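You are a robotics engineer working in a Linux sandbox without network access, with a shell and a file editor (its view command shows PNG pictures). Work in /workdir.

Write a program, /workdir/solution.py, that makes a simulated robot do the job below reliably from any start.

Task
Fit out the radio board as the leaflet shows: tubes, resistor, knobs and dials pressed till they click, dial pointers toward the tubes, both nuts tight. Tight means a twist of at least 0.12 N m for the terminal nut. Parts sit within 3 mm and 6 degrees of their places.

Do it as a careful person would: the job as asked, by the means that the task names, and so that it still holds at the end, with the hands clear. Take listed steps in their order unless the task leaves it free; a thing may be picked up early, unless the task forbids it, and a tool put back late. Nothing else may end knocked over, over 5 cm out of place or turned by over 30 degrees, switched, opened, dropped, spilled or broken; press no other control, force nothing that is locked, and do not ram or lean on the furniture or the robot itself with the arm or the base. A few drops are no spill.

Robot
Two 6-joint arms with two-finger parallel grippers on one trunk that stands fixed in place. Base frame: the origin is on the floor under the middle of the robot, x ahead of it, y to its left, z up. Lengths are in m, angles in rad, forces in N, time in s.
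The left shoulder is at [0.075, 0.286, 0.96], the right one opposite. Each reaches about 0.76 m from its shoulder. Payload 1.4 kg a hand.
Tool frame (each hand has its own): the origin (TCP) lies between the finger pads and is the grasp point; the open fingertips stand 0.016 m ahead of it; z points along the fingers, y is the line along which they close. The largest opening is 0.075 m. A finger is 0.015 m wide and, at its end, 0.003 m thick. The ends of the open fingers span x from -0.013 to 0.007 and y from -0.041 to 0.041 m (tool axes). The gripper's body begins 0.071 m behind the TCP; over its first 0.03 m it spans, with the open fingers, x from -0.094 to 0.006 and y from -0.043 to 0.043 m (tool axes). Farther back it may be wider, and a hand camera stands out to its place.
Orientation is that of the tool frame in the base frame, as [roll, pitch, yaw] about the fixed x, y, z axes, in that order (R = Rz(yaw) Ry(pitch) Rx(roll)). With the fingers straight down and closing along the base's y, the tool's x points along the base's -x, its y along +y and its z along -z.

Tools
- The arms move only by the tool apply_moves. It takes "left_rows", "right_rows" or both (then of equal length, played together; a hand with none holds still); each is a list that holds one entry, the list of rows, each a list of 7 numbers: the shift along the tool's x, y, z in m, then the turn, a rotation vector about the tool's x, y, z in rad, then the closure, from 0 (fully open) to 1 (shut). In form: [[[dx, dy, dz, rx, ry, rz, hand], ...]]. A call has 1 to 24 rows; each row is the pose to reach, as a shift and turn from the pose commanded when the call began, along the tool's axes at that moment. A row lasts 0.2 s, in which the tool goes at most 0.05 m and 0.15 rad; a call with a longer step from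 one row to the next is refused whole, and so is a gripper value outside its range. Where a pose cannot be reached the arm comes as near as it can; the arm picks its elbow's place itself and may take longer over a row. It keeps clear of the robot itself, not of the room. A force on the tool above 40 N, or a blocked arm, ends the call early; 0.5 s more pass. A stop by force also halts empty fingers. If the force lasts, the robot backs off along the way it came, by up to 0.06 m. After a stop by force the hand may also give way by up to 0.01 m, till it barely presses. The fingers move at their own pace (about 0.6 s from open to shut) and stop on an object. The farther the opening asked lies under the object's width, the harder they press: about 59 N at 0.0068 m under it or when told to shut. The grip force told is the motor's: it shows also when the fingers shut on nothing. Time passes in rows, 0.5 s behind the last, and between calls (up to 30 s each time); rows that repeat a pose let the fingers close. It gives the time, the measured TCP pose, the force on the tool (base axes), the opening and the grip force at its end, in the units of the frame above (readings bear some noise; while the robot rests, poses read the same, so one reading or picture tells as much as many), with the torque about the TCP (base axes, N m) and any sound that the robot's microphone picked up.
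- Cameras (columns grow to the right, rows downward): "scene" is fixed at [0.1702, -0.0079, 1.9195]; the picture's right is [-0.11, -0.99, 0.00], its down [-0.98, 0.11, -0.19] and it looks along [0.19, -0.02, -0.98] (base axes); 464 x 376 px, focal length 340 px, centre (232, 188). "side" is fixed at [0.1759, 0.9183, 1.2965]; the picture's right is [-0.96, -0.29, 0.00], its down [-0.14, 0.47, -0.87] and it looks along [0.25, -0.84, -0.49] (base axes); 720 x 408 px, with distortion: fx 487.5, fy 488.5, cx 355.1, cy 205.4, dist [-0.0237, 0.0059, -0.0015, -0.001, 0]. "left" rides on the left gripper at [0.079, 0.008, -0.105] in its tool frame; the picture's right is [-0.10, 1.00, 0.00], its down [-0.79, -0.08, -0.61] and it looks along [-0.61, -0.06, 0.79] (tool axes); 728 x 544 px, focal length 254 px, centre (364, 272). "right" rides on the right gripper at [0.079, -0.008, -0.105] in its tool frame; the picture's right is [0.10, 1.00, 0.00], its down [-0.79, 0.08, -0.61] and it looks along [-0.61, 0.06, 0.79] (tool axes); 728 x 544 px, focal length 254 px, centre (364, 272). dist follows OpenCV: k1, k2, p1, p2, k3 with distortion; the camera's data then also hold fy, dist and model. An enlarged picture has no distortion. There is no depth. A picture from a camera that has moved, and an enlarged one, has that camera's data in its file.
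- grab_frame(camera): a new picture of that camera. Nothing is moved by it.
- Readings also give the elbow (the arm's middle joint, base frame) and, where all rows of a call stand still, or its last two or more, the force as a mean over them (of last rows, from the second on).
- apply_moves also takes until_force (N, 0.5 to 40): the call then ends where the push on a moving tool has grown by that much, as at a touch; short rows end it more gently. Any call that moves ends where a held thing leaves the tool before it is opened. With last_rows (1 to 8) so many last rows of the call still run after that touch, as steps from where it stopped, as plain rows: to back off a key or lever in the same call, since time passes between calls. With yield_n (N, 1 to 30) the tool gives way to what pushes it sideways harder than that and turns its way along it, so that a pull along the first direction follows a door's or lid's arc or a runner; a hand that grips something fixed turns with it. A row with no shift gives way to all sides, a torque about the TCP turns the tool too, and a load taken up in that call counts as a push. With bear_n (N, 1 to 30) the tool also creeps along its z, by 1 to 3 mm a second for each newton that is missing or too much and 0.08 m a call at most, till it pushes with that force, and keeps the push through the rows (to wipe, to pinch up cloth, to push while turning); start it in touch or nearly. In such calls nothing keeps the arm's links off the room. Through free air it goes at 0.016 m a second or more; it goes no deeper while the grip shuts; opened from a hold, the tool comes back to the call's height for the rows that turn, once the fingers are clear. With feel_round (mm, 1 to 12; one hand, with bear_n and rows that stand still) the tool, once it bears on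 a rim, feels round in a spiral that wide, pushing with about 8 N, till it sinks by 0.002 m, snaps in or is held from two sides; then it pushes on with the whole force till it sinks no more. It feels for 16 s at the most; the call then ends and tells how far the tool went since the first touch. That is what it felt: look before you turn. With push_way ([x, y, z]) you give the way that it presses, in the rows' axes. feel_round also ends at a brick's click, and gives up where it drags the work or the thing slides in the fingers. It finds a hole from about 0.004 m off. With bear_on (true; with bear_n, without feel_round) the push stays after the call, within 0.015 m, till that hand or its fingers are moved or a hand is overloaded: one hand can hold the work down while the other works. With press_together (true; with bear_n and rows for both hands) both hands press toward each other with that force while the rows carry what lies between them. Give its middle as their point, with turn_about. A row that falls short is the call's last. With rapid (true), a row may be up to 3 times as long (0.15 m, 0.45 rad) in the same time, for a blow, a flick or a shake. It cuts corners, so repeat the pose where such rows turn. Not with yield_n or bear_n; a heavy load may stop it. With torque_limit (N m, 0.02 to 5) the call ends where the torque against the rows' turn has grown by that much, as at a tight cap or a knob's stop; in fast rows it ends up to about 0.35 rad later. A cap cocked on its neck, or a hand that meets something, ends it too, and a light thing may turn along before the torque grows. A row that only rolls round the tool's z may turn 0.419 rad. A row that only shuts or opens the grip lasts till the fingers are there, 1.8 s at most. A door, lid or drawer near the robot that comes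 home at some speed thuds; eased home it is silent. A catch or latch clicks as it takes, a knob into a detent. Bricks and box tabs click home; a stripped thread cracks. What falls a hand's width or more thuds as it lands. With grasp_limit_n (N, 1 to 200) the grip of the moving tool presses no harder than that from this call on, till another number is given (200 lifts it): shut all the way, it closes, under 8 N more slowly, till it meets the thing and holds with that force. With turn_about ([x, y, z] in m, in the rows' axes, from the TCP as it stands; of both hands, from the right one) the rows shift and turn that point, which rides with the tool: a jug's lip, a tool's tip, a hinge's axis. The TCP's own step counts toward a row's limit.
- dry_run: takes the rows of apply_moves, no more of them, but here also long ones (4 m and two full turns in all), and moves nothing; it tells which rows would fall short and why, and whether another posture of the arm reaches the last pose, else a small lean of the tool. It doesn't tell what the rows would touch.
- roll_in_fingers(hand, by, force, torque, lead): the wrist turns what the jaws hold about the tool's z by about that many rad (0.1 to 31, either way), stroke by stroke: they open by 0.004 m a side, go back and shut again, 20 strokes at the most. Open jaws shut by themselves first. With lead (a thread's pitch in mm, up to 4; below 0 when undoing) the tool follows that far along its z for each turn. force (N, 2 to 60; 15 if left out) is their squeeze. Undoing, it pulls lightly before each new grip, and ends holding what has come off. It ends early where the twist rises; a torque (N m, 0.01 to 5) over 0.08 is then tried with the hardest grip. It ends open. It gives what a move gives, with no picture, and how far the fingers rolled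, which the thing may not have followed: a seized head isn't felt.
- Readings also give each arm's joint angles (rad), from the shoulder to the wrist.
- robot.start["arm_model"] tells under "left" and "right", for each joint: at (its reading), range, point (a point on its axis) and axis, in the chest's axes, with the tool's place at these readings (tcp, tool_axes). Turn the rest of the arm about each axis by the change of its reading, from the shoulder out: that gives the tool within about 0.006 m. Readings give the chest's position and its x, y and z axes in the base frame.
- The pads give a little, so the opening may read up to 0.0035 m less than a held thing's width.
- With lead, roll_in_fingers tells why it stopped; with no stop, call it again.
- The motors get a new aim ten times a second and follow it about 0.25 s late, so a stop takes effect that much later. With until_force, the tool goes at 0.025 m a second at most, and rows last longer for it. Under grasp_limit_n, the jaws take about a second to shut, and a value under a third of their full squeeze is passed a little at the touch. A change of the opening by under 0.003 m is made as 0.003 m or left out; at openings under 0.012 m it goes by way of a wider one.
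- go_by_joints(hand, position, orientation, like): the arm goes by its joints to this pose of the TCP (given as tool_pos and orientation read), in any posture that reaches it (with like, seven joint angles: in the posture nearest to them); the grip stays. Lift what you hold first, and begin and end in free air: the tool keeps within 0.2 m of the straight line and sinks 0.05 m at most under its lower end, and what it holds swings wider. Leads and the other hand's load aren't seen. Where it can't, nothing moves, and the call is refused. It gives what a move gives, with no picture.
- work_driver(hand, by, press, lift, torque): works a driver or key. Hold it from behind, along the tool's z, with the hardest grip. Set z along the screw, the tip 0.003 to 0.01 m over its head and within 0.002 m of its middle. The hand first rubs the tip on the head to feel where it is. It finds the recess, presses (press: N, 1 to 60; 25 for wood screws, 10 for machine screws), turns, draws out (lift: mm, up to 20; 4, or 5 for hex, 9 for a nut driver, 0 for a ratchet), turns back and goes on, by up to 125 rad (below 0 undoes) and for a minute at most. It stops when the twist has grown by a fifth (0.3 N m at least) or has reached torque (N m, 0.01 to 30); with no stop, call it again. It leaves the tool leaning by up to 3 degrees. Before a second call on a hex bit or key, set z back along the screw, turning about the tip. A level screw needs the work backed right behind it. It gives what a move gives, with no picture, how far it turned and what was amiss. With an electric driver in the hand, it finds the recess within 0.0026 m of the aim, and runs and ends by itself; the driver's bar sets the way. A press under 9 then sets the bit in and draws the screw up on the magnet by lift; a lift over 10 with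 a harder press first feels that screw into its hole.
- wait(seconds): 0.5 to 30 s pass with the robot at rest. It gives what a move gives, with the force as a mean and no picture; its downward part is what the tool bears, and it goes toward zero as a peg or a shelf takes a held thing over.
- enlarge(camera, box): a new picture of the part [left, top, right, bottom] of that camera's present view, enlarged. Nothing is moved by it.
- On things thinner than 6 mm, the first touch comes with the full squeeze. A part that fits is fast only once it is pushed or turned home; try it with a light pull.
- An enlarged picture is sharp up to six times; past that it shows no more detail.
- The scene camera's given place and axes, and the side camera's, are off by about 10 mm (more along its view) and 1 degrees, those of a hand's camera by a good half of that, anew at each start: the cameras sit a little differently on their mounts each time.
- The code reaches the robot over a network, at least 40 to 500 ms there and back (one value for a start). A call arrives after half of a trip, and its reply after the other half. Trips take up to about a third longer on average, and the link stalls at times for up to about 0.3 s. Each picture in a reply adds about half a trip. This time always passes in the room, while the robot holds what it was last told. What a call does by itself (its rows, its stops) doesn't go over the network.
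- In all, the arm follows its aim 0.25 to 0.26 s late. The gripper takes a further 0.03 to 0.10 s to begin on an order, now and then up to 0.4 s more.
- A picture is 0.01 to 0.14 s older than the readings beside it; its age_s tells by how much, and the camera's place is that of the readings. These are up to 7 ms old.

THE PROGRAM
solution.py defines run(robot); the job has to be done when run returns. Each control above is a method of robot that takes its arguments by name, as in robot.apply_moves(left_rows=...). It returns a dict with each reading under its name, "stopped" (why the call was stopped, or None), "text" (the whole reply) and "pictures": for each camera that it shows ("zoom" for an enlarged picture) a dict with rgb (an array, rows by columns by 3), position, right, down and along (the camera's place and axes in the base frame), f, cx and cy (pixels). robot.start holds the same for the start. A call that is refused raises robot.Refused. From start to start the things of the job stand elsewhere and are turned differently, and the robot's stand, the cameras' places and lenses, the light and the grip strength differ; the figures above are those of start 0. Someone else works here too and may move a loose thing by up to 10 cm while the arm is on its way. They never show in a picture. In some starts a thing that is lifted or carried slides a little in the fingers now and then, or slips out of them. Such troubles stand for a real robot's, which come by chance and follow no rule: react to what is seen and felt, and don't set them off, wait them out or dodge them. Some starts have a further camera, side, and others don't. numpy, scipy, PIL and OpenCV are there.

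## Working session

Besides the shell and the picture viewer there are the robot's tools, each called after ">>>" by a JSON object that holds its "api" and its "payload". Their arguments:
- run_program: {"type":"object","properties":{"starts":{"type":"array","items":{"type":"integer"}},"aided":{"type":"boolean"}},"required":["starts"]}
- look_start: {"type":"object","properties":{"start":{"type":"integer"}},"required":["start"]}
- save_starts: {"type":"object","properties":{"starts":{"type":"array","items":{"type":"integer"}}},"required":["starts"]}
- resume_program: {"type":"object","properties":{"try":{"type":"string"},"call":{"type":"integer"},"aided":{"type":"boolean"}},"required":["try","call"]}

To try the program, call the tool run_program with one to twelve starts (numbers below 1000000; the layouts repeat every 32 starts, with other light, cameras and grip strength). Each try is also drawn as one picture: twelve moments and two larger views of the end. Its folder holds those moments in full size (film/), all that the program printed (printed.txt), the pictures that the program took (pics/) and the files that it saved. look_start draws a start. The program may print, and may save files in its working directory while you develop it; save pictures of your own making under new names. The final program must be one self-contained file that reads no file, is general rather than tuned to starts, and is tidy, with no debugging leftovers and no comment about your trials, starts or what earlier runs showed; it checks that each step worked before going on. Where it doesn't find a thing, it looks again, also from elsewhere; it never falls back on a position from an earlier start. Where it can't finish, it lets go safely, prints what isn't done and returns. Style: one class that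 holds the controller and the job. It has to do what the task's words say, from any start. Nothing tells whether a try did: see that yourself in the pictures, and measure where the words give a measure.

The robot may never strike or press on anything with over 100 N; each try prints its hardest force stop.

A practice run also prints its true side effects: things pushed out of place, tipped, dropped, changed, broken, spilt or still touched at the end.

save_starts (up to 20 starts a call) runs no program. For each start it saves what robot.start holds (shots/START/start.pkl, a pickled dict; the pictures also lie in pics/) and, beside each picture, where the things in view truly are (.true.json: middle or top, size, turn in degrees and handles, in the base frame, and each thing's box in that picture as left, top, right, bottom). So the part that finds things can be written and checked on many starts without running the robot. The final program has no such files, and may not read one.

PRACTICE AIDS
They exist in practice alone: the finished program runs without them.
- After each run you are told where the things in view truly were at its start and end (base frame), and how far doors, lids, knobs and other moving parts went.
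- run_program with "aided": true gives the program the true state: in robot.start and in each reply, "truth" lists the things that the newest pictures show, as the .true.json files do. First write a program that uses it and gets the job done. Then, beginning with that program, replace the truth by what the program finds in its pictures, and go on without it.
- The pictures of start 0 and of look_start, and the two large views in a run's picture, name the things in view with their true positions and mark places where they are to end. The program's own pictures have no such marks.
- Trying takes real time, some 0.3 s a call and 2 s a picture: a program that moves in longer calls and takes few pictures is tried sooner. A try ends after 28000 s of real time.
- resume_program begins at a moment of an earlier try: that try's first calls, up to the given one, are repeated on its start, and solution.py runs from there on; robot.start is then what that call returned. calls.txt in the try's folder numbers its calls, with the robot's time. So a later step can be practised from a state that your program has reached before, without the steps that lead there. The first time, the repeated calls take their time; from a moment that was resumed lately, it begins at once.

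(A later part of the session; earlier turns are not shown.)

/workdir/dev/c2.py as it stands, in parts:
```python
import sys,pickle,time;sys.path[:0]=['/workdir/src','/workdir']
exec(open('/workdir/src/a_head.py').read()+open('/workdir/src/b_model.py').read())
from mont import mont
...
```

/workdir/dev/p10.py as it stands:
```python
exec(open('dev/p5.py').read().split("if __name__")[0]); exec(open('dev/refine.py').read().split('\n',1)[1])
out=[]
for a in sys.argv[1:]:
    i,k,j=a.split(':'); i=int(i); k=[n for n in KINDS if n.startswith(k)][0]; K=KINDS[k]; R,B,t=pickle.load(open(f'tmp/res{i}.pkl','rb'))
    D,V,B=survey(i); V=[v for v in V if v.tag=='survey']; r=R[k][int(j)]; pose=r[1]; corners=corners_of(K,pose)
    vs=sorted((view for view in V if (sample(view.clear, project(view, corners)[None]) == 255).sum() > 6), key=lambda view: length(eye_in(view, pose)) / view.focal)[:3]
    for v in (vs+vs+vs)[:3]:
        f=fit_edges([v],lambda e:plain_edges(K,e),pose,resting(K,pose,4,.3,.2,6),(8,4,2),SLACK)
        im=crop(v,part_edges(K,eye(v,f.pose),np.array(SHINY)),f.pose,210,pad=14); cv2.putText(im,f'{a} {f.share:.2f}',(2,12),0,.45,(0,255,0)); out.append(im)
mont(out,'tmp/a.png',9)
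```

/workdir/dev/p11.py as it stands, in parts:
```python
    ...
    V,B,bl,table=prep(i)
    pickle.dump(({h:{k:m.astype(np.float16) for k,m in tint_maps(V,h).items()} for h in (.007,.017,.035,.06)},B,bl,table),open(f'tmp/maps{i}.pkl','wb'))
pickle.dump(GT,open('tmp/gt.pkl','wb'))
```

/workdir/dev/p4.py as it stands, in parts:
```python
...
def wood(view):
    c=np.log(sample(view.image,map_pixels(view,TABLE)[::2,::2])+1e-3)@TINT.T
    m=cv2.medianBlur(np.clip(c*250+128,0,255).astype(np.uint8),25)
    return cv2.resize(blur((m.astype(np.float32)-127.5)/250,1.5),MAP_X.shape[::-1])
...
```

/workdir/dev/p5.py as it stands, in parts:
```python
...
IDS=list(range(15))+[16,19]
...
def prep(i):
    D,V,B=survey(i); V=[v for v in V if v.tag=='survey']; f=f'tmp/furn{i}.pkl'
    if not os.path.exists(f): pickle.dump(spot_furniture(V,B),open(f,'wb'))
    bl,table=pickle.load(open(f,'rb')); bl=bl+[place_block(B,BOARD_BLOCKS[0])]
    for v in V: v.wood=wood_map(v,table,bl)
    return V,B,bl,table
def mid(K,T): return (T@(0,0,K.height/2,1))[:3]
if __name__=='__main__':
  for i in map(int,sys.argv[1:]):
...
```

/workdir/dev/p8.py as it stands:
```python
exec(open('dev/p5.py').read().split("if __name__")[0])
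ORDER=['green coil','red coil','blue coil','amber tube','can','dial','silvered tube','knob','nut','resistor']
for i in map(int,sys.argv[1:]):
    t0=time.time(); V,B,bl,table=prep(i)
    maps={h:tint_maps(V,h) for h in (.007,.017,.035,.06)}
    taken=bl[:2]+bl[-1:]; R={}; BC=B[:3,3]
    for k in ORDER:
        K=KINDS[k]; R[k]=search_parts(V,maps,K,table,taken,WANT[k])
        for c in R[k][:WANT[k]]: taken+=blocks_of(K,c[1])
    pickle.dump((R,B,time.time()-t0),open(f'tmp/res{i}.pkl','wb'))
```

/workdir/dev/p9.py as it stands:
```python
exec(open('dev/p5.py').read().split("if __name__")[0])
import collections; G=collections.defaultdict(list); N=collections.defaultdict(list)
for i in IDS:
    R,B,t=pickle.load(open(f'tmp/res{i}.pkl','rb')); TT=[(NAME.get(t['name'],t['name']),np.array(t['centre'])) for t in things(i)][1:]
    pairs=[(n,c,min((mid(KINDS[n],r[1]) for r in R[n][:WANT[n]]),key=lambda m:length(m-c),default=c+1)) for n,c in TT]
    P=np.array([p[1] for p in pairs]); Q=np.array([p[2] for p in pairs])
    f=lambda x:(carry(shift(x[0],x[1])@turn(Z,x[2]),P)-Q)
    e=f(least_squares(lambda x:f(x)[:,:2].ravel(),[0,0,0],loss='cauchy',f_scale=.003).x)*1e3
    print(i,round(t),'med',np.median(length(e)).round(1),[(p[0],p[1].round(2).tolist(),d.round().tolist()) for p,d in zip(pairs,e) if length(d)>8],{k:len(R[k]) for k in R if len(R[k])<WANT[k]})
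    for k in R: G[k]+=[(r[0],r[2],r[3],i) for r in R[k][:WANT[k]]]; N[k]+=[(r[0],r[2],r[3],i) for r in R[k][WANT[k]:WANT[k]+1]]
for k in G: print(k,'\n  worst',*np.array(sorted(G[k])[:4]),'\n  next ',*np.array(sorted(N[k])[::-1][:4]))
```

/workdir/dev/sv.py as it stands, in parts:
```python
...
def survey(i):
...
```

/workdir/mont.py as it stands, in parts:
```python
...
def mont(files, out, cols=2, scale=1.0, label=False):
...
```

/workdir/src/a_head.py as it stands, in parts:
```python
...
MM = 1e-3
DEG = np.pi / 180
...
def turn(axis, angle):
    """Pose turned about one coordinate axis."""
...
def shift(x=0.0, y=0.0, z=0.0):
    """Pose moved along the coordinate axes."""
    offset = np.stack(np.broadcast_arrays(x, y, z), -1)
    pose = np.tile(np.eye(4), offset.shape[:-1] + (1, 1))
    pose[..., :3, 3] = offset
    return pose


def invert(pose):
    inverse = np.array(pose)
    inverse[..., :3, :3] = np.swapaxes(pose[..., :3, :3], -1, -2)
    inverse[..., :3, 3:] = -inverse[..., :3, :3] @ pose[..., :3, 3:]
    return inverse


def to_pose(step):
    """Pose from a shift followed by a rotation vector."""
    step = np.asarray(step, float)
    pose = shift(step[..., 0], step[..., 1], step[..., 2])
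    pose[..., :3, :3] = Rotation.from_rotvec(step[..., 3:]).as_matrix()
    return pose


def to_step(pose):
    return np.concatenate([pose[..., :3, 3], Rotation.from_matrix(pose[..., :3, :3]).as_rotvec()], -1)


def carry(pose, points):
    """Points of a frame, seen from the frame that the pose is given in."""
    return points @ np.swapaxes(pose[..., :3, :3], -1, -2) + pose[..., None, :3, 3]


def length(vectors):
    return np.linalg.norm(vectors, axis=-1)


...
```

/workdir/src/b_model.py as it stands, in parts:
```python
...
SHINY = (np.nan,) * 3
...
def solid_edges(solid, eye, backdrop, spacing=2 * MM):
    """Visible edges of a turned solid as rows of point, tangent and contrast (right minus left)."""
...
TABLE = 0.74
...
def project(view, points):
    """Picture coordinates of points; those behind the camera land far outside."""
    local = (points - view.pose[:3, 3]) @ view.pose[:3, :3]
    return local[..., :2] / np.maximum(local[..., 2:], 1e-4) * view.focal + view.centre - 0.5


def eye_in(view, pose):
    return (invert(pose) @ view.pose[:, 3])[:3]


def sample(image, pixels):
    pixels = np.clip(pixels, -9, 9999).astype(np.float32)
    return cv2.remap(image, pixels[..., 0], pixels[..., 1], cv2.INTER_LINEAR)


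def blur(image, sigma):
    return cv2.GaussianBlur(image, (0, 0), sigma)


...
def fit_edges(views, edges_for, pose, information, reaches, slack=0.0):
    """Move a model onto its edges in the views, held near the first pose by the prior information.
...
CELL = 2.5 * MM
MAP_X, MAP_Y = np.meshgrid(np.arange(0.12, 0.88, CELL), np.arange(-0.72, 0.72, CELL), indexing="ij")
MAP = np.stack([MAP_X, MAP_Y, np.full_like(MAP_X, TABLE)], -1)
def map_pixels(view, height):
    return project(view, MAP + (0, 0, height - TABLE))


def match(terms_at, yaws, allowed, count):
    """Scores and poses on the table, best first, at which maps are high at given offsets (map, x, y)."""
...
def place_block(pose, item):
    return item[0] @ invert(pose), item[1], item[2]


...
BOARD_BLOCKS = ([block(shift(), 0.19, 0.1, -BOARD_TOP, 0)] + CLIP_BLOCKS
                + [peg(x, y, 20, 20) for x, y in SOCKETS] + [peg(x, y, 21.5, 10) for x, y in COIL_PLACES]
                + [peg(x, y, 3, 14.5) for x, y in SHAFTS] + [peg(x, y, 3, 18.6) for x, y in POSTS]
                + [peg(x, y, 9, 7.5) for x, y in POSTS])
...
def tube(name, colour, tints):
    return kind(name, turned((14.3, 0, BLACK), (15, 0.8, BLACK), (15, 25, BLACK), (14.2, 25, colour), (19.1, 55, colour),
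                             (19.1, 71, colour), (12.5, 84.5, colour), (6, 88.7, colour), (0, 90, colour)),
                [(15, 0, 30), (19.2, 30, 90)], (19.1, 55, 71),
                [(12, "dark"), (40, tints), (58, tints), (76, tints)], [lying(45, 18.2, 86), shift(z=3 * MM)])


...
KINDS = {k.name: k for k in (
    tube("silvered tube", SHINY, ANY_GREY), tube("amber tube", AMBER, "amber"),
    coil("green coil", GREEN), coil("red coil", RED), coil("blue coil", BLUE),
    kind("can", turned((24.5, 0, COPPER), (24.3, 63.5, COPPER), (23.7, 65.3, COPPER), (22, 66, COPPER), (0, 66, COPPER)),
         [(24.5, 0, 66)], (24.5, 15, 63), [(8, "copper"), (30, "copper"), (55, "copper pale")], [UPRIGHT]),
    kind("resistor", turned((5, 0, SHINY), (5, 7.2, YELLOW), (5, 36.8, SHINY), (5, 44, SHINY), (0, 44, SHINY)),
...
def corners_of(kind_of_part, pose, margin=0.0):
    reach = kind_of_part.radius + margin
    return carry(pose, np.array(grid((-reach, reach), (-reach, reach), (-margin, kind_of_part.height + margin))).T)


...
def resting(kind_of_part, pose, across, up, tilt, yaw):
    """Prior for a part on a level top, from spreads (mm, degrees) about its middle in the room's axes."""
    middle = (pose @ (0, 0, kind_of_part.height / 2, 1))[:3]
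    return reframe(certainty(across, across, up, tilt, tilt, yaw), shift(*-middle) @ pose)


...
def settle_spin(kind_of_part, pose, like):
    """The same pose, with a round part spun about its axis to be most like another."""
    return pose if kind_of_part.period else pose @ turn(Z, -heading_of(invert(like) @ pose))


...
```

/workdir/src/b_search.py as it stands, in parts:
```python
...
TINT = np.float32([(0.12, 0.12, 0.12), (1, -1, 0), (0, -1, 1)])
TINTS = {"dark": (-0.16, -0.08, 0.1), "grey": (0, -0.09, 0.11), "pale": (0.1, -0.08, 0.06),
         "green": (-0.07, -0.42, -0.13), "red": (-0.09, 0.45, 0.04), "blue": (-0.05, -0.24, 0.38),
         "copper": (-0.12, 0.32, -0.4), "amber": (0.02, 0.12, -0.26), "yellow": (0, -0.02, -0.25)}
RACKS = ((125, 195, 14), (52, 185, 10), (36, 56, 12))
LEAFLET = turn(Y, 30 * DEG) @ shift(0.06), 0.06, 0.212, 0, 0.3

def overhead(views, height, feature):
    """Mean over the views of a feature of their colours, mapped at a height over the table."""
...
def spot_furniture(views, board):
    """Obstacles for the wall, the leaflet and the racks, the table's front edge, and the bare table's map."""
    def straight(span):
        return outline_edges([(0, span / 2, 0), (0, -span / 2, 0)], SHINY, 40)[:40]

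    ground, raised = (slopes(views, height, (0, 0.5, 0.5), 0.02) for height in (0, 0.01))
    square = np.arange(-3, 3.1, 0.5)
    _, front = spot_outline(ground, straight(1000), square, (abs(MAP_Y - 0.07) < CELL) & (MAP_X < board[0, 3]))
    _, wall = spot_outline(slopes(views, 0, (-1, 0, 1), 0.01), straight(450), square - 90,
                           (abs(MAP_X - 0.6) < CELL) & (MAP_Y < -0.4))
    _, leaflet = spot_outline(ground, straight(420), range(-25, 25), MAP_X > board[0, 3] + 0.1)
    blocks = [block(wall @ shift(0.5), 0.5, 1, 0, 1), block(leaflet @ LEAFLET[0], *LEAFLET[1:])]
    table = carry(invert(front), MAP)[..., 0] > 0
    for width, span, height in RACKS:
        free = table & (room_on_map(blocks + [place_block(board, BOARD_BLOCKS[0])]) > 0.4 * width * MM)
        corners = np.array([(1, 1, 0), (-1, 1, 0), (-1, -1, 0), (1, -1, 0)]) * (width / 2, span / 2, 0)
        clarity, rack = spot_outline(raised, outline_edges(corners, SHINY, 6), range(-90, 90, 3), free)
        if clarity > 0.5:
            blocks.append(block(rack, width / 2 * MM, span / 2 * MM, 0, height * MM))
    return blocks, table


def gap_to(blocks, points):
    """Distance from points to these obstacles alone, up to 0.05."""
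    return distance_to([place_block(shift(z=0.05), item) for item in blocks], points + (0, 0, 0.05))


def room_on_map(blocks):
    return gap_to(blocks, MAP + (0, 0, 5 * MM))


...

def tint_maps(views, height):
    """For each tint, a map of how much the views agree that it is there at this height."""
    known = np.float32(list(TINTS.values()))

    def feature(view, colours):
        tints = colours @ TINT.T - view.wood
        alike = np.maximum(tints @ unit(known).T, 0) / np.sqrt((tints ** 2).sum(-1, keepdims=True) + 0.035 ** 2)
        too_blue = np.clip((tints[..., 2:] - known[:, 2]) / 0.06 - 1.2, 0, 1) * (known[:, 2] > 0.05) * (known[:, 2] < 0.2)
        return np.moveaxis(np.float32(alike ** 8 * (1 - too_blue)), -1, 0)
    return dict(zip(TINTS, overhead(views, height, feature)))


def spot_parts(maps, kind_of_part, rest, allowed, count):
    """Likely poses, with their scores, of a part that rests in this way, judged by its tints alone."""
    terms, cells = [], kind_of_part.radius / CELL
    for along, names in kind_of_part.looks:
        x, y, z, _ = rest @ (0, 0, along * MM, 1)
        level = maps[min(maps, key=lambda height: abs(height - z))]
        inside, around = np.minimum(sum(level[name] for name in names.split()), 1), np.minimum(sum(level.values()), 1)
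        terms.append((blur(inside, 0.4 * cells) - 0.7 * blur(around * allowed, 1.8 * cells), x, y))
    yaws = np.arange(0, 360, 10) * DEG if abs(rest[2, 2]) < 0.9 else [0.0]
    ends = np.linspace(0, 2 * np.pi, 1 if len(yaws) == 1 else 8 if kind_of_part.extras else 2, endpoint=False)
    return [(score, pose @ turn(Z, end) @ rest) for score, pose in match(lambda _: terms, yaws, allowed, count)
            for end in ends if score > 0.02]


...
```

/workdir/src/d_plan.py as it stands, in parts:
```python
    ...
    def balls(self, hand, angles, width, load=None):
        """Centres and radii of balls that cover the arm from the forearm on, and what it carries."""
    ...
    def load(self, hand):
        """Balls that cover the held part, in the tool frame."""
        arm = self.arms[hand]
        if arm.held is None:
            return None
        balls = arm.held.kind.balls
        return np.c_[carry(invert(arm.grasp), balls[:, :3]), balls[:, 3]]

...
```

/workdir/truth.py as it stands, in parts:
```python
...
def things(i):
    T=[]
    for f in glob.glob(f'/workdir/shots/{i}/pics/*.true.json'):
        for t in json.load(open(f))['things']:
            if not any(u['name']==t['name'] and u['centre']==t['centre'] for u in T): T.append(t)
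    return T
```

View /workdir/tmp/a.png

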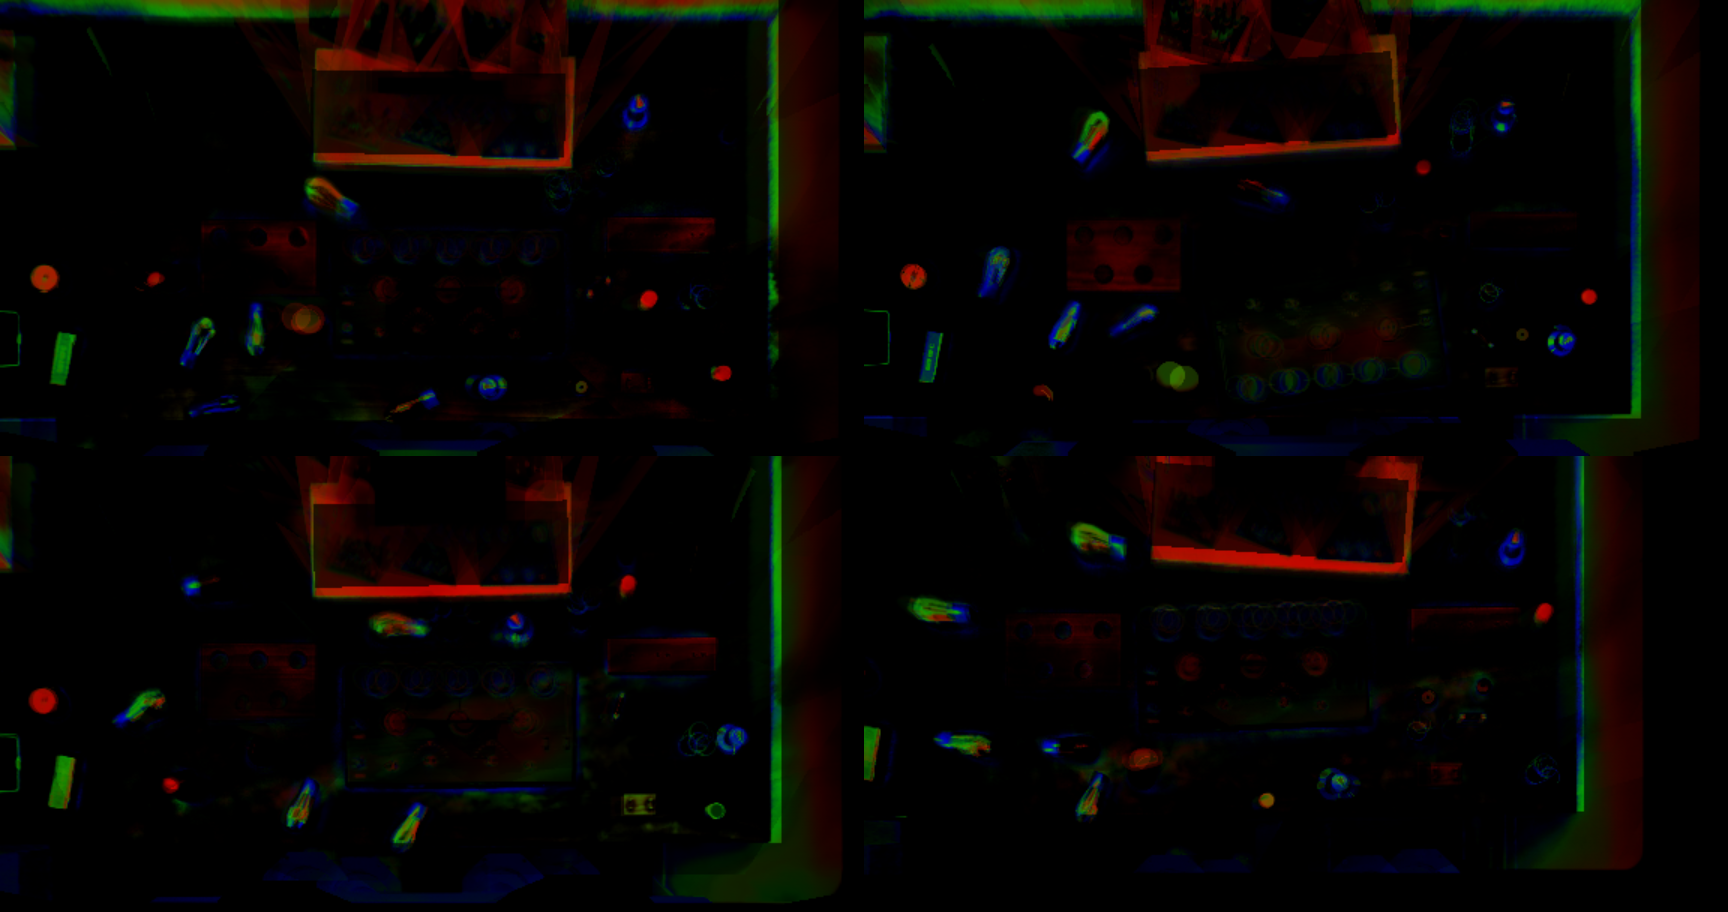

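```bash
cd /workdir; python - <<'E'
import re
s=open('src/b_search.py').read()
s=s.replace('LEAFLET = turn(Y, 30 * DEG) @ shift(0.06), 0.06, 0.212, 0, 0.3','LEAFLET = turn(Y, 30 * DEG) @ shift(0.2), 0.2, 0.212, 0, 0.3')
s=s.replace("table = carry(invert(front), MAP)[..., 0] > 0","table = (carry(invert(front), MAP)[..., 0] > 0) & (MAP_X < 0.83)")
a=s.index('def spot_parts'); 
s=s[:a]+'''def spot_parts(maps, kind_of_part, rest, room, count):
    """Likely poses, with their scores, of a part that rests in this way, judged by its tints alone."""
    terms, cells, bare = [], kind_of_part.radius / CELL, np.float32(room > 10 * MM)
    for along, names in kind_of_part.looks:
        x, y, z, _ = rest @ (0, 0, along * MM, 1)
        level = maps[min(maps, key=lambda height: abs(height - z))]
        inside, around = np.minimum(sum(level[name] for name in names.split()), 1), np.minimum(sum(level.values()), 1)
        around = blur(around * bare, 1.8 * cells) / (blur(bare, 1.8 * cells) + 0.05)
        terms.append((blur(inside * bare, 0.5 * cells) - 0.6 * around, x, y))
    yaws = np.arange(0, 360, 10) * DEG if abs(rest[2, 2]) < 0.9 else [0.0]
    ends = np.linspace(0, 2 * np.pi, 1 if len(yaws) == 1 else 8 if kind_of_part.extras else 2, endpoint=False)
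    return [(score, [pose @ turn(Z, end) @ rest for end in ends])
            for score, pose in match(lambda _: terms, yaws, room > 0.6 * kind_of_part.radius, count) if score > 0.02]


def check_part(views, kind_of_part, pose):
    """Fit a part's outline in the views that show it best: its pose and the share of its edges that were found."""
    corners = corners_of(kind_of_part, pose)
    views = sorted((view for view in views if (sample(view.clear, project(view, corners)[None]) == 255).sum() > 6),
                   key=lambda view: length(eye_in(view, pose)) / view.focal)[:3]
    share = 0.0
    for spread, reaches in ((10, (14, 9, 5, 3)), (5, (8, 4, 2))):
        if views:
            prior = resting(kind_of_part, pose, spread, 0.3, 0.2, 1.5 * spread)
            fits = [fit_edges([view], lambda eye: solid_edges(kind_of_part.solid, eye, np.array(SHINY), 1.5 * MM),
                              pose, prior, reaches, SLACK) for view in views]
            steps = [to_step(invert(pose) @ settle_spin(kind_of_part, fit.pose, pose)) for fit in fits]
            shares = np.array([fit.share for fit in fits])
            pose, share = pose @ to_pose(np.average(steps, 0, shares ** 6 + 1e-12)), shares.mean()
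        if share < 0.3:
            break
    return pose, share


SLACK = 0.5 * MM


def middle_of(kind_of_part, pose):
    return (pose @ (0, 0, kind_of_part.height / 2, 1))[..., :3]


def blocks_of(kind_of_part, pose):
    return [place_block(pose, item) for item in kind_of_part.blocks]


def search_parts(views, maps, kind_of_part, table, taken, count):
    """The most convincing poses of so many parts of a kind, or of fewer if there are no more."""
    doubtful, chosen, taken = [], [], list(taken)

    def has_room(pose):
        return (gap_to(taken, carry(pose, kind_of_part.balls[:, :3])) > 0.6 * kind_of_part.balls[:, 3]).all()

    def choose(entry):
        if has_room(entry[1]):
            chosen.append(entry)
            taken.extend(blocks_of(kind_of_part, entry[1]))

    for rest in kind_of_part.rests:
        for score, guesses in spot_parts(maps, kind_of_part, rest, room_on_map(taken) * table, 4 * count + 10):
            if has_room(guesses[0]) or 1:
                pose, share = max((check_part(views, kind_of_part, guess) for guess in guesses), key=lambda fit: fit[1])
                far = np.clip(length(pose[:3, 3] - BC) / 0.1 - 5.2, 0, 1.5)
                doubtful.append((share + min(score, 0.3) - 0.15 * far, pose, share, score))
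    for entry in sorted(doubtful, key=lambda entry: -entry[0]):
        choose(entry)
    return chosen
'''
open('src/b_search.py','w').write(s)
s=open('src/b_model.py').read()
s=s.replace('''[(12, "dark"), (40, tints), (58, tints), (76, tints)]''','''[(8, "dark grey"), (18, "dark grey"), (40, tints), (58, tints), (76, tints)]''')
s=s.replace('''[(8, "copper"), (30, "copper"), (55, "copper pale")]''','''[(8, "copper"), (30, "copper"), (60, "copper pale amber")]''')
open('src/b_model.py','w').write(s)
E
rm tmp/furn*.pkl; time (python dev/p8.py 0 1 2 3 4 5 6 7 8 & python dev/p8.py 9 10 11 12 13 14 16 19; wait); python dev/p9.py
```

```text
0 38 med 2.2 [] {}
1 43 med 2.2 [] {}
2 41 med 2.3 [] {}
3 36 med 1.5 [('silvered tube', [0.46, 0.33, 0.79], [-13.0, -10.0, 2.0]), ('silvered tube', [0.2, 0.31, 0.76], [-4.0, -7.0, -31.0])] {}
4 43 med 1.0 [('red coil', [0.53, -0.2, 0.76], [8.0, 2.0, -0.0])] {}
5 37 med 1.5 [] {}
6 38 med 1.7 [] {}
7 37 med 1.4 [('silvered tube', [0.21, 0.35, 0.76], [-107.0, -31.0, 0.0])] {}
8 48 med 1.7 [] {}
9 42 med 1.1 [] {}
10 40 med 1.7 [] {}
11 36 med 1.0 [] {}
12 43 med 2.6 [('silvered tube', [0.68, 0.13, 0.76], [8.0, -4.0, -0.0])] {}
13 43 med 1.5 [] {}
14 42 med 1.1 [] {}
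16 37 med 1.2 [] {}
19 39 med 2.1 [] {}
green coil 
  worst [1.03 0.73 0.37 5.  ] [1.08 0.78 0.5  2.  ] [ 1.11  0.81  0.55 19.  ] [1.13 0.83 0.39 7.  ] 
  next  [0.55 0.41 0.14 0.  ] [ 0.54  0.29  0.26 14.  ] [0.54 0.29 0.25 8.  ] [0.52 0.47 0.06 5.  ]
red coil 
  worst [ 0.99  0.69  0.38 19.  ] [ 1.03  0.73  0.35 10.  ] [ 1.05  0.75  0.38 14.  ] [1.07 0.77 0.41 6.  ] 
  next  [ 0.72  0.45  0.27 13.  ] [0.57 0.27 0.39 2.  ] [ 0.52  0.41  0.11 12.  ] [0.49 0.23 0.27 1.  ]
blue coil 
  worst [ 1.04  0.74  0.45 16.  ] [ 1.11  0.81  0.45 13.  ] [1.12 0.82 0.53 7.  ] [1.13 0.83 0.54 0.  ] 
  next  [0.77 0.57 0.2  6.  ] [0.72 0.52 0.2  2.  ] [0.7  0.55 0.15 9.  ] [0.69 0.57 0.12 8.  ]
amber tube 
  worst [0.87 0.75 0.12 7.  ] [0.92 0.75 0.17 8.  ] [ 0.95  0.75  0.27 12.  ] [0.97 0.73 0.23 9.  ] 
  next  [ 0.7   0.61  0.1  14.  ] [ 0.6   0.46  0.13 16.  ] [0.58 0.55 0.03 3.  ] [0.54 0.49 0.06 0.  ]
can 
  worst [ 0.85  0.55  0.44 19.  ] [ 0.88  0.58  0.49 10.  ] [0.89 0.59 0.62 1.  ] [0.92 0.62 0.32 7.  ] 
  next  [ 0.63  0.33  0.34 14.  ] [ 0.6  0.3  0.5 16. ] [ 0.57  0.28  0.29 12.  ] [0.54 0.24 0.46 1.  ]
dial 
  worst [0.97 0.77 0.2  2.  ] [1.02 0.85 0.17 8.  ] [ 1.04  0.74  0.4  16.  ] [ 1.04  0.81  0.23 12.  ] 
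  next  [0.84 0.54 0.33 2.  ] [0.78 0.48 0.32 9.  ] [0.77 0.47 0.31 5.  ] [0.77 0.47 0.35 6.  ]
silvered tube 
  worst [0.5  0.42 0.25 7.  ] [0.6  0.39 0.21 3.  ] [0.77 0.49 0.28 8.  ] [0.78 0.57 0.22 7.  ] 
  next  [ 0.59  0.45  0.15 13.  ] [0.59 0.44 0.15 0.  ] [0.58 0.5  0.28 9.  ] [0.58 0.48 0.33 2.  ]
knob 
  worst [1.   0.7  0.51 1.  ] [ 1.04  0.74  0.33 19.  ] [ 1.04  0.74  0.43 10.  ] [ 1.05  0.75  0.47 14.  ] 
  next  [ 0.74  0.56  0.19 11.  ] [0.74 0.57 0.16 7.  ] [ 0.73  0.43  0.3  12.  ] [0.7 0.4 0.3 6. ]
nut 
  worst [ 0.6   0.53  0.33 10.  ] [0.78 0.55 0.24 6.  ] [0.84 0.69 0.16 7.  ] [0.9  0.6  0.75 3.  ] 
  next  [ 0.74  0.44  0.34 12.  ] [0.7 0.4 0.4 4. ] [ 0.69  0.61  0.36 16.  ] [0.68 0.6  0.35 3.  ]
resistor 
  worst [ 0.75  0.6   0.15 16.  ] [ 0.78  0.6   0.17 12.  ] [ 0.81  0.68  0.13 10.  ] [0.89 0.68 0.21 1.  ] 
  next  [0.54 0.5  0.04 6.  ] [0.47 0.44 0.03 9.  ] [ 0.46  0.42  0.04 10.  ] [ 0.42  0.37  0.05 19.  ]
real	6m2.340s
user	11m17.375s
sys	0m1.802s
```

```bash
cd /workdir; sed -i 's/plain_edges(K,e)/solid_edges(K.solid,e,np.array(SHINY),1.5*MM)/' dev/p10.py; python dev/p10.py 3:silv:0 3:silv:1 3:silv:2 3:silv:3 7:silv:3 7:silv:2 4:red:0 12:silv:3 10:nut:1 6:nut:1 8:silv:3 16:nut:2; python - <<'E'
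exec(open('dev/p5.py').read().split("if __name__")[0])
for i in (3,7):
    R,B,t=pickle.load(open(f'tmp/res{i}.pkl','rb'))
    for r in R['silvered tube'][:6]: print(i,round(r[0],2),mid(KINDS['silvered tube'],r[1])*1e3,r[1][:3,2])
    print([(t['name'],t['centre'],t.get('size'),t.get('turn')) for t in things(i) if 'silv' in t['name']])
E
```

```text
3 1.05 [301.75 467.22 757.99] [-0.92 -0.38  0.07]
3 0.93 [581.3  408.31 758.06] [ 0.02 -1.    0.07]
3 0.79 [200.81 315.82 788.  ] [-0.  0.  1.]
3 0.6 [470.77 342.91 787.99] [ 0. -0.  1.]
3 0.44 [622.39 217.37 788.01] [-0. -0.  1.]
3 0.43 [621.75 251.61 788.  ] [0. 0. 1.]
[('silvered amplifier tube', [0.589, 0.403, 0.758], [0.038, 0.038, 0.09], None), ('silvered amplifier tube', [0.463, 0.328, 0.79], [0.038, 0.038, 0.09], None), ('silvered amplifier tube', [0.31, 0.465, 0.758], [0.038, 0.038, 0.09], None), ('silvered amplifier tube', [0.202, 0.306, 0.757], [0.038, 0.038, 0.09], None)]
7 0.95 [545.43 170.68 758.1 ] [0.51 0.86 0.07]
7 0.91 [309.5  386.24 757.99] [ 0.87 -0.49  0.07]
7 0.78 [323.54 290.58 758.04] [-1.   -0.04  0.07]
7 0.5 [284.06 611.26 758.2 ] [-0.95  0.31  0.07]
7 0.45 [ 381.3  -361.45  788.  ] [-0. -0.  1.]
7 0.45 [597.45 -81.73 788.  ] [0. 0. 1.]
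[('silvered amplifier tube', [0.212, 0.353, 0.758], [0.038, 0.038, 0.09], None), ('silvered amplifier tube', [0.335, 0.288, 0.758], [0.038, 0.038, 0.09], None), ('silvered amplifier tube', [0.555, 0.168, 0.758], [0.038, 0.038, 0.09], None), ('silvered amplifier tube', [0.319, 0.384, 0.758], [0.038, 0.038, 0.09], None)]
```

View /workdir/tmp/a.png

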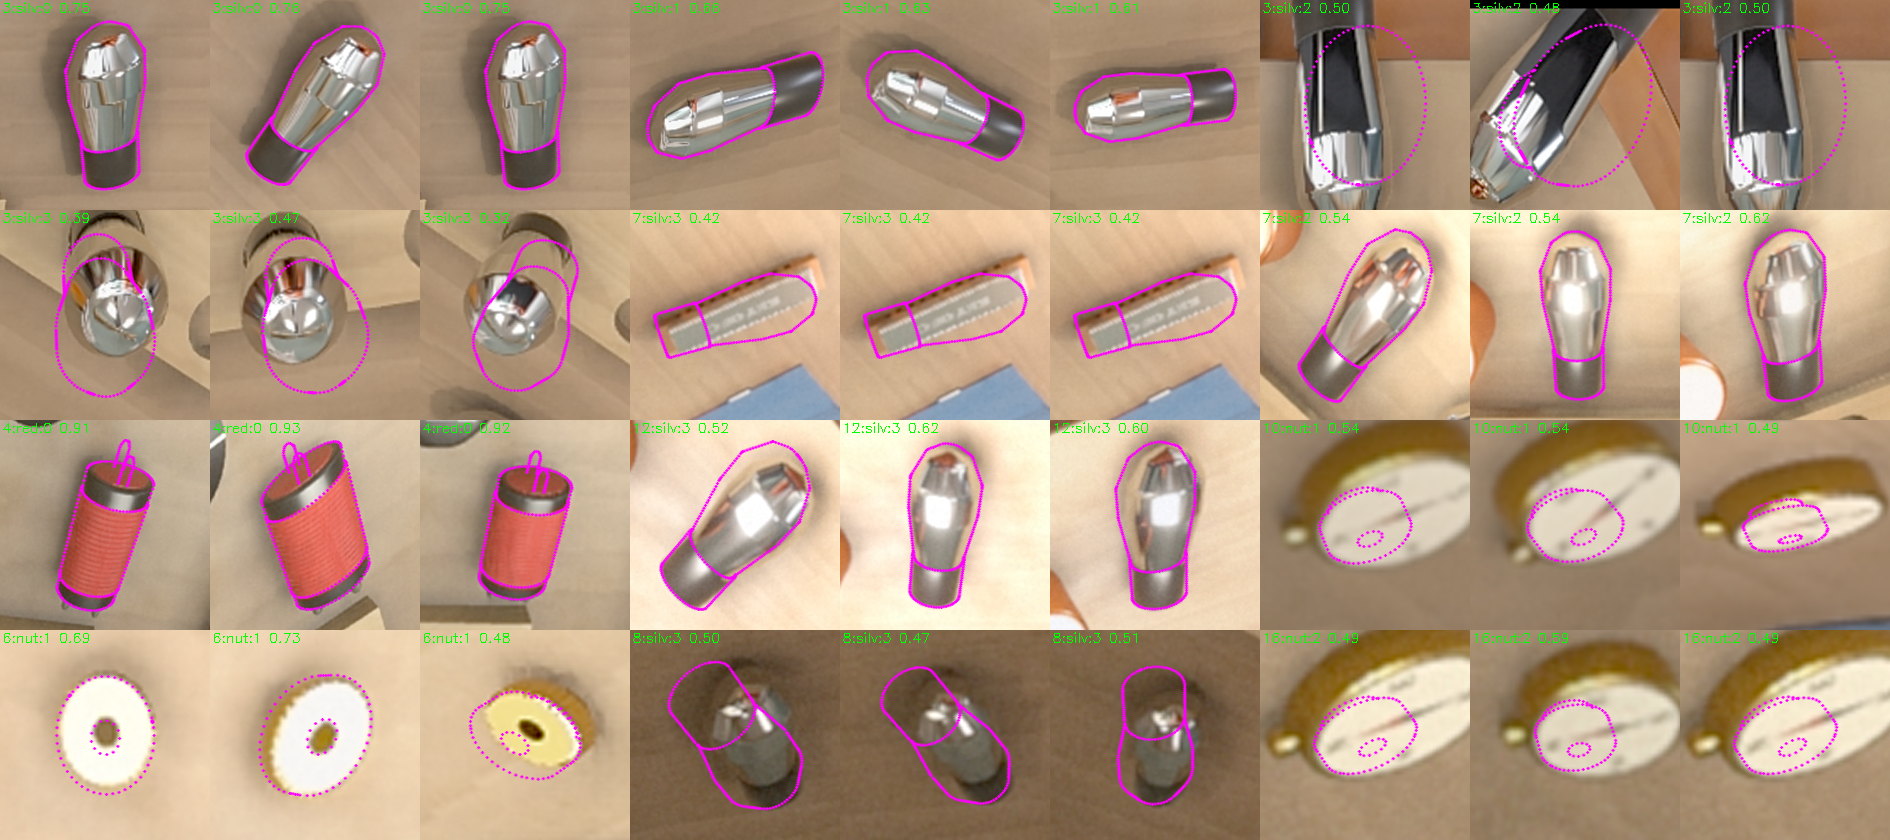

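```bash
cd /workdir; cat > tmp/q.py <<'E'
exec(open('dev/p5.py').read().split("if __name__")[0])
D,V,B=survey(10); V=[v for v in V if v.tag=='survey'][7:]
R,B,t=pickle.load(open(f'tmp/res10.pkl','rb')); print([mid(KINDS['nut'],r[1]) for r in R['nut'][:5]]); GT=pickle.load(open('tmp/gt.pkl','rb')); print([c for n,c in GT[10] if n=='nut'],[c for n,c in GT[7] if n=='nut'])
R,B,t=pickle.load(open(f'tmp/res7.pkl','rb')); print([mid(KINDS['nut'],r[1]) for r in R['nut'][:2]])
mont([cv2.resize(((v.rgb/255.)**.7*255).astype(np.uint8),None,fx=.66,fy=.66,interpolation=cv2.INTER_AREA) for v in V],'tmp/a.png',4)
E
python tmp/q.py
```

```text
[array([ 0.68, -0.29,  0.75]), array([0.53, 0.65, 0.75]), array([ 0.63, -0.46,  0.75]), array([0.51, 0.63, 0.75]), array([0.81, 0.41, 0.75])]
[array([ 0.68, -0.29,  0.75]), array([ 0.31, -0.24,  0.75])] [array([ 0.66, -0.51,  0.75]), array([ 0.23, -0.25,  0.75])]
[array([ 0.66, -0.51,  0.75]), array([ 0.23, -0.25,  0.75])]
```

View /workdir/tmp/a.png

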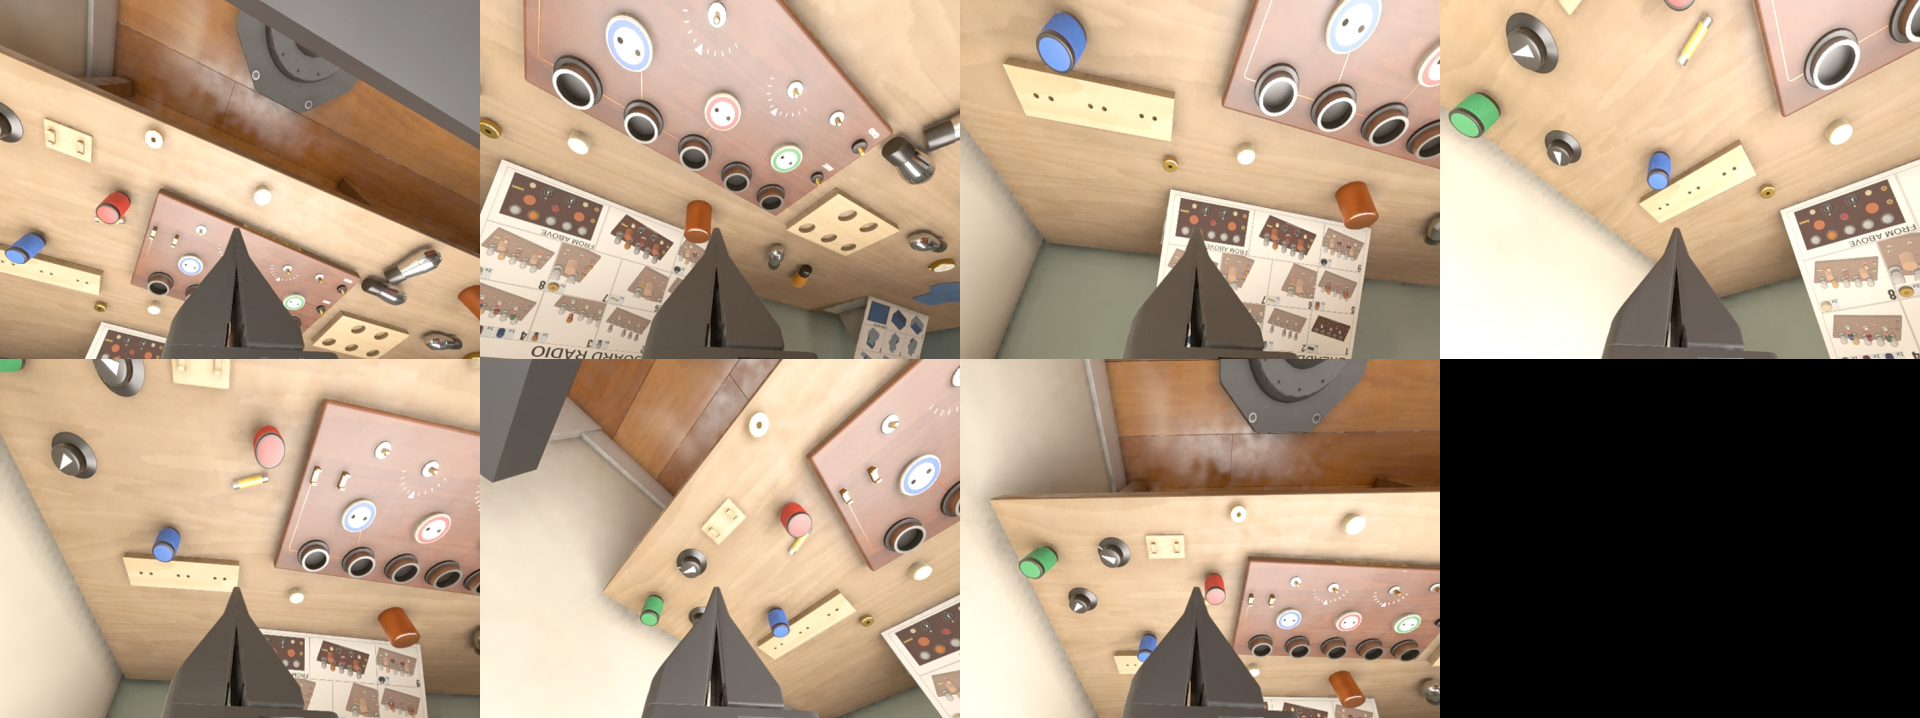

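```bash
cd /workdir; cat > dev/p12.py <<'E'
exec(open('dev/p5.py').read().split("if __name__")[0])
GT=pickle.load(open('tmp/gt.pkl','rb'))
ORDER=['green coil','red coil','blue coil','amber tube','can','dial','silvered tube','knob','nut','resistor']
def spot(maps,K,rest,room,count,si,so,w,odd,looks):
    terms,cells,bare=[],K.radius/CELL,np.float32(room>.01)
    for along,names in looks or K.looks:
        x,y,z,_=rest@(0,0,along*MM,1); level=maps[min(maps,key=lambda h:abs(h-z))]
        inside,around=np.minimum(sum(level[n] for n in names.split()),1),np.minimum(sum(level.values()),1)
        inside=(1-odd)*inside+odd*around
        terms.append((blur(inside*bare,si*cells)-w*blur(around*bare,so*cells)/(blur(bare,so*cells)+.05),x,y))
    yaws=np.arange(0,360,10)*DEG if abs(rest[2,2])<.9 else [0.]
    return [(s,p@rest) for s,p in match(lambda _:terms,yaws,room>.6*K.radius,count)]
M={}
for i in IDS:
    maps,B,_,_=pickle.load(open(f'tmp/maps{i}.pkl','rb')); bl,table=pickle.load(open(f'tmp/furn{i}.pkl','rb')); M[i]=maps,room_on_map(bl[:2]+[place_block(B,BOARD_BLOCKS[0])])*table
def test(k,si,so,w,odd,looks=None):
    K=KINDS[k]; ranks=[];D=[];sc=[]
    for i in IDS:
        maps,room=M[i]; maps={h:{n:m.astype(np.float32) for n,m in l.items()} for h,l in maps.items()}
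        room=room.copy()
        for n,c in GT[i]:
            if ORDER.index(n)<ORDER.index(k): room=np.minimum(room,length(MAP[...,:2]-c[:2])-KINDS[n].radius*(1.5 if 'tube' in n else 1))
        P=spot(maps,K,K.rests[0],room,40,si,so,w,odd,looks)
        for n,c in GT[i]:
            if n==k and not (k=='red coil' and i in(4,11)) and c[2]<.785:
                d=[length((mid(K,p)-c)[:2]) for s,p in P]; j=[j for j in range(len(d)) if d[j]<.018]
                ranks.append((j[0] if j else 99,i)); D.append(d[j[0]] if j else np.nan); sc.append(P[j[0]][0] if j else np.nan)
    print(k,si,so,w,odd,'worst',[tuple(r) for r in sorted(ranks)[::-1][:6]],'d',np.nanpercentile(D,[50,90])*1e3,'score',np.nanpercentile(sc,[0,10,50]))
if __name__=='__main__':
  if sys.argv[1]=='a':
    for a in ((.5,1.8,.6,0),(.5,1.8,.6,.5),(.5,1.8,.3,0),(.3,1.8,.3,.5),(.3,1.8,.6,0)): test('silvered tube',*a)
  else:
    for a in ((.5,1.8,.6,0),(.5,1.8,.6,.5),(.5,1.8,.8,.5)):
        test('nut',*a,[(9,'yellow amber pale grey')]); test('knob',*a); test('dial',*a); test('can',*a)
E
time (python dev/p12.py a > tmp/o1 & python dev/p12.py b > tmp/o2; wait); cat tmp/o1 tmp/o2; python - <<'E'
exec(open('/workdir/dev/p5.py').read().split("if __name__")[0])
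for i in (3,7):
    bl,table=pickle.load(open(f'tmp/furn{i}.pkl','rb')); print(i,MAP_X[table[:,430],430].min(),MAP_X[table[:,100],100].min())
E
```

```text
silvered tube 0.5 1.8 0.6 0 worst [(99, 7), (23, 3), (12, 8), (11, 14), (6, 12), (6, 5)] d [ 6.95 12.63] score [0.15 0.23 0.32]
silvered tube 0.5 1.8 0.6 0.5 worst [(99, 7), (16, 3), (13, 8), (12, 14), (11, 11), (9, 7)] d [ 7.14 12.34] score [0.23 0.31 0.4 ]
silvered tube 0.5 1.8 0.3 0 worst [(99, 7), (22, 3), (12, 8), (11, 14), (10, 11), (8, 5)] d [ 7.04 12.32] score [0.21 0.28 0.37]
silvered tube 0.3 1.8 0.3 0.5 worst [(99, 7), (33, 13), (16, 14), (15, 3), (10, 8), (9, 11)] d [ 7.47 12.38] score [0.33 0.46 0.59]
silvered tube 0.3 1.8 0.6 0 worst [(99, 7), (14, 3), (8, 14), (7, 8), (6, 12), (5, 12)] d [ 7.51 12.47] score [0.22 0.32 0.42]
nut 0.5 1.8 0.6 0 worst [(7, 7), (4, 10), (3, 4), (2, 6), (2, 1), (1, 19)] d [2.75 4.71] score [0.26 0.49 0.7 ]
knob 0.5 1.8 0.6 0 worst [(6, 0), (3, 19), (2, 12), (2, 11), (2, 10), (2, 7)] d [2.62 4.24] score [0.19 0.34 0.47]
dial 0.5 1.8 0.6 0 worst [(14, 2), (10, 1), (9, 8), (8, 5), (6, 11), (6, 2)] d [ 3.38 13.48] score [0.17 0.23 0.35]
can 0.5 1.8 0.6 0 worst [(13, 12), (5, 5), (5, 4), (3, 16), (2, 14), (2, 13)] d [12.29 16.12] score [0.12 0.26 0.46]
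nut 0.5 1.8 0.6 0.5 worst [(12, 7), (2, 10), (2, 6), (2, 4), (1, 19), (1, 16)] d [2.34 4.41] score [0.33 0.57 0.73]
knob 0.5 1.8 0.6 0.5 worst [(9, 5), (7, 19), (5, 12), (5, 0), (3, 11), (2, 19)] d [2.51 4.14] score [0.27 0.36 0.52]
dial 0.5 1.8 0.6 0.5 worst [(19, 1), (17, 2), (15, 5), (13, 11), (12, 8), (12, 2)] d [ 4.06 13.9 ] score [0.22 0.29 0.41]
can 0.5 1.8 0.6 0.5 worst [(3, 16), (2, 14), (2, 7), (2, 5), (1, 19), (1, 13)] d [ 9.17 12.49] score [0.4  0.46 0.55]
nut 0.5 1.8 0.8 0.5 worst [(10, 7), (3, 4), (1, 19), (1, 16), (1, 14), (1, 13)] d [2.34 4.41] score [0.3  0.53 0.69]
knob 0.5 1.8 0.8 0.5 worst [(5, 19), (4, 5), (4, 0), (2, 12), (2, 6), (1, 19)] d [2.51 4.14] score [0.26 0.33 0.49]
dial 0.5 1.8 0.8 0.5 worst [(18, 2), (15, 5), (14, 1), (12, 8), (11, 11), (11, 2)] d [ 4.06 13.9 ] score [0.21 0.25 0.39]
can 0.5 1.8 0.8 0.5 worst [(3, 16), (2, 7), (2, 5), (1, 19), (1, 14), (1, 13)] d [ 9.17 12.69] score [0.36 0.4  0.5 ]
3 0.18500000000000005 0.19000000000000006
7 0.17750000000000005 0.17750000000000005
real	1m19.523s
user	1m27.893s
sys	0m27.514s
```

```bash
cd /workdir; python - <<'E'
s=open('src/b_search.py').read()
old=s[s.index('def tint_maps'):s.index('def spot_parts')]
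new='''def tint_maps(views, height):
    """For each tint, a map of how much the views agree that it is there at this height."""
    known = np.float32(list(TINTS.values()))

    def feature(view, colours):
        tints = colours @ TINT.T - view.wood
        # Glare pales the wood, and with it the difference in hue between wood and part.
        paled = (view.hue - view.wood) * (0, 1, 1)
        along = (tints @ known.T + (tints * paled).sum(-1, keepdims=True)) / np.sqrt(
            (known ** 2).sum(1) + 2 * paled @ known.T + (paled ** 2).sum(-1, keepdims=True) + 1e-6)
        alike = np.maximum(along, 0) / np.sqrt((tints ** 2).sum(-1, keepdims=True) + 0.035 ** 2)
        too_blue = np.clip((tints[..., 2:] - known[:, 2]) / 0.06 - 1.2, 0, 1) * (known[:, 2] > 0.05) * (known[:, 2] < 0.2)
        return np.moveaxis(np.float32(alike ** 8 * (1 - too_blue)), -1, 0)
    return dict(zip(TINTS, overhead(views, height, feature)))


'''
open('tmp/b_search_v2.py','w').write(s.replace(old,new))
open('tmp/tm.py','w').write(new)
E
cat > tmp/q.py <<'E'
exec(open('dev/p5.py').read().split("if __name__")[0])
i=7; V,B,bl,table=prep(i); old=tint_maps(V,.017)
exec(open('tmp/tm.py').read())
H=[]
for v in V:
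    ok=table&(room_on_map(bl)>.02)&(sample(v.clear,map_pixels(v,TABLE))==255); v.hue=np.float32(np.median(v.wood[ok],0)); print(v.hue*100,v.wood[int((.212-.12)/CELL),int((.353+.72)/CELL)]*100,sample(v.clear,project(v,np.array([[[.212,.353,.757]]]))))
new=tint_maps(V,.017)
busy=overhead(V,.017,lambda v,c:(lambda g:g/(g+.06**2))(blur((c-blur(c,1.5)).mean(-1)**2,1.5)))
f=lambda im:cv2.resize((im.clip(0,1)*255).astype(np.uint8)[::-1,::-1],None,fx=1.5,fy=1.5)
mont([f(np.stack([L['pale'],L['grey'],L['dark']],-1)) for L in (old,new)]+[f(np.stack([busy]*3,-1)),f(np.stack([sum(new.values())]*3,-1))],'tmp/a.png',2)
E
python tmp/q.py
```

```text
[-16.84  15.91 -21.03] [ -2.53   3.36 -11.48] [[0]]
[-22.23  18.2  -22.67] [-0. -0. -0.] [[0]]
[-16.07  16.24 -21.1 ] [-0. -0. -0.] [[0]]
[-14.28  15.11 -20.18] [-0. -0. -0.] [[0]]
[-15.29  16.2  -20.96] [-0. -0. -0.] [[0]]
[-12.71  14.17 -18.21] [ -2.94   4.43 -13.16] [[255]]
[-13.8   14.91 -19.48] [ -2.89   5.07 -12.48] [[255]]
[-17.74  15.39 -19.4 ] [ -1.89   2.2  -12.87] [[0]]
[-14.92  14.56 -19.  ] [-0. -0. -0.] [[0]]
[-21.79  17.43 -22.71] [-0. -0. -0.] [[0]]
[-21.82  17.38 -23.01] [-0. -0. -0.] [[0]]
[-21.91  18.09 -22.84] [-0. -0. -0.] [[0]]
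[-21.49  17.48 -22.69] [-0. -0. -0.] [[0]]
[-21.56  16.59 -21.77] [-0. -0. -0.] [[0]]
```

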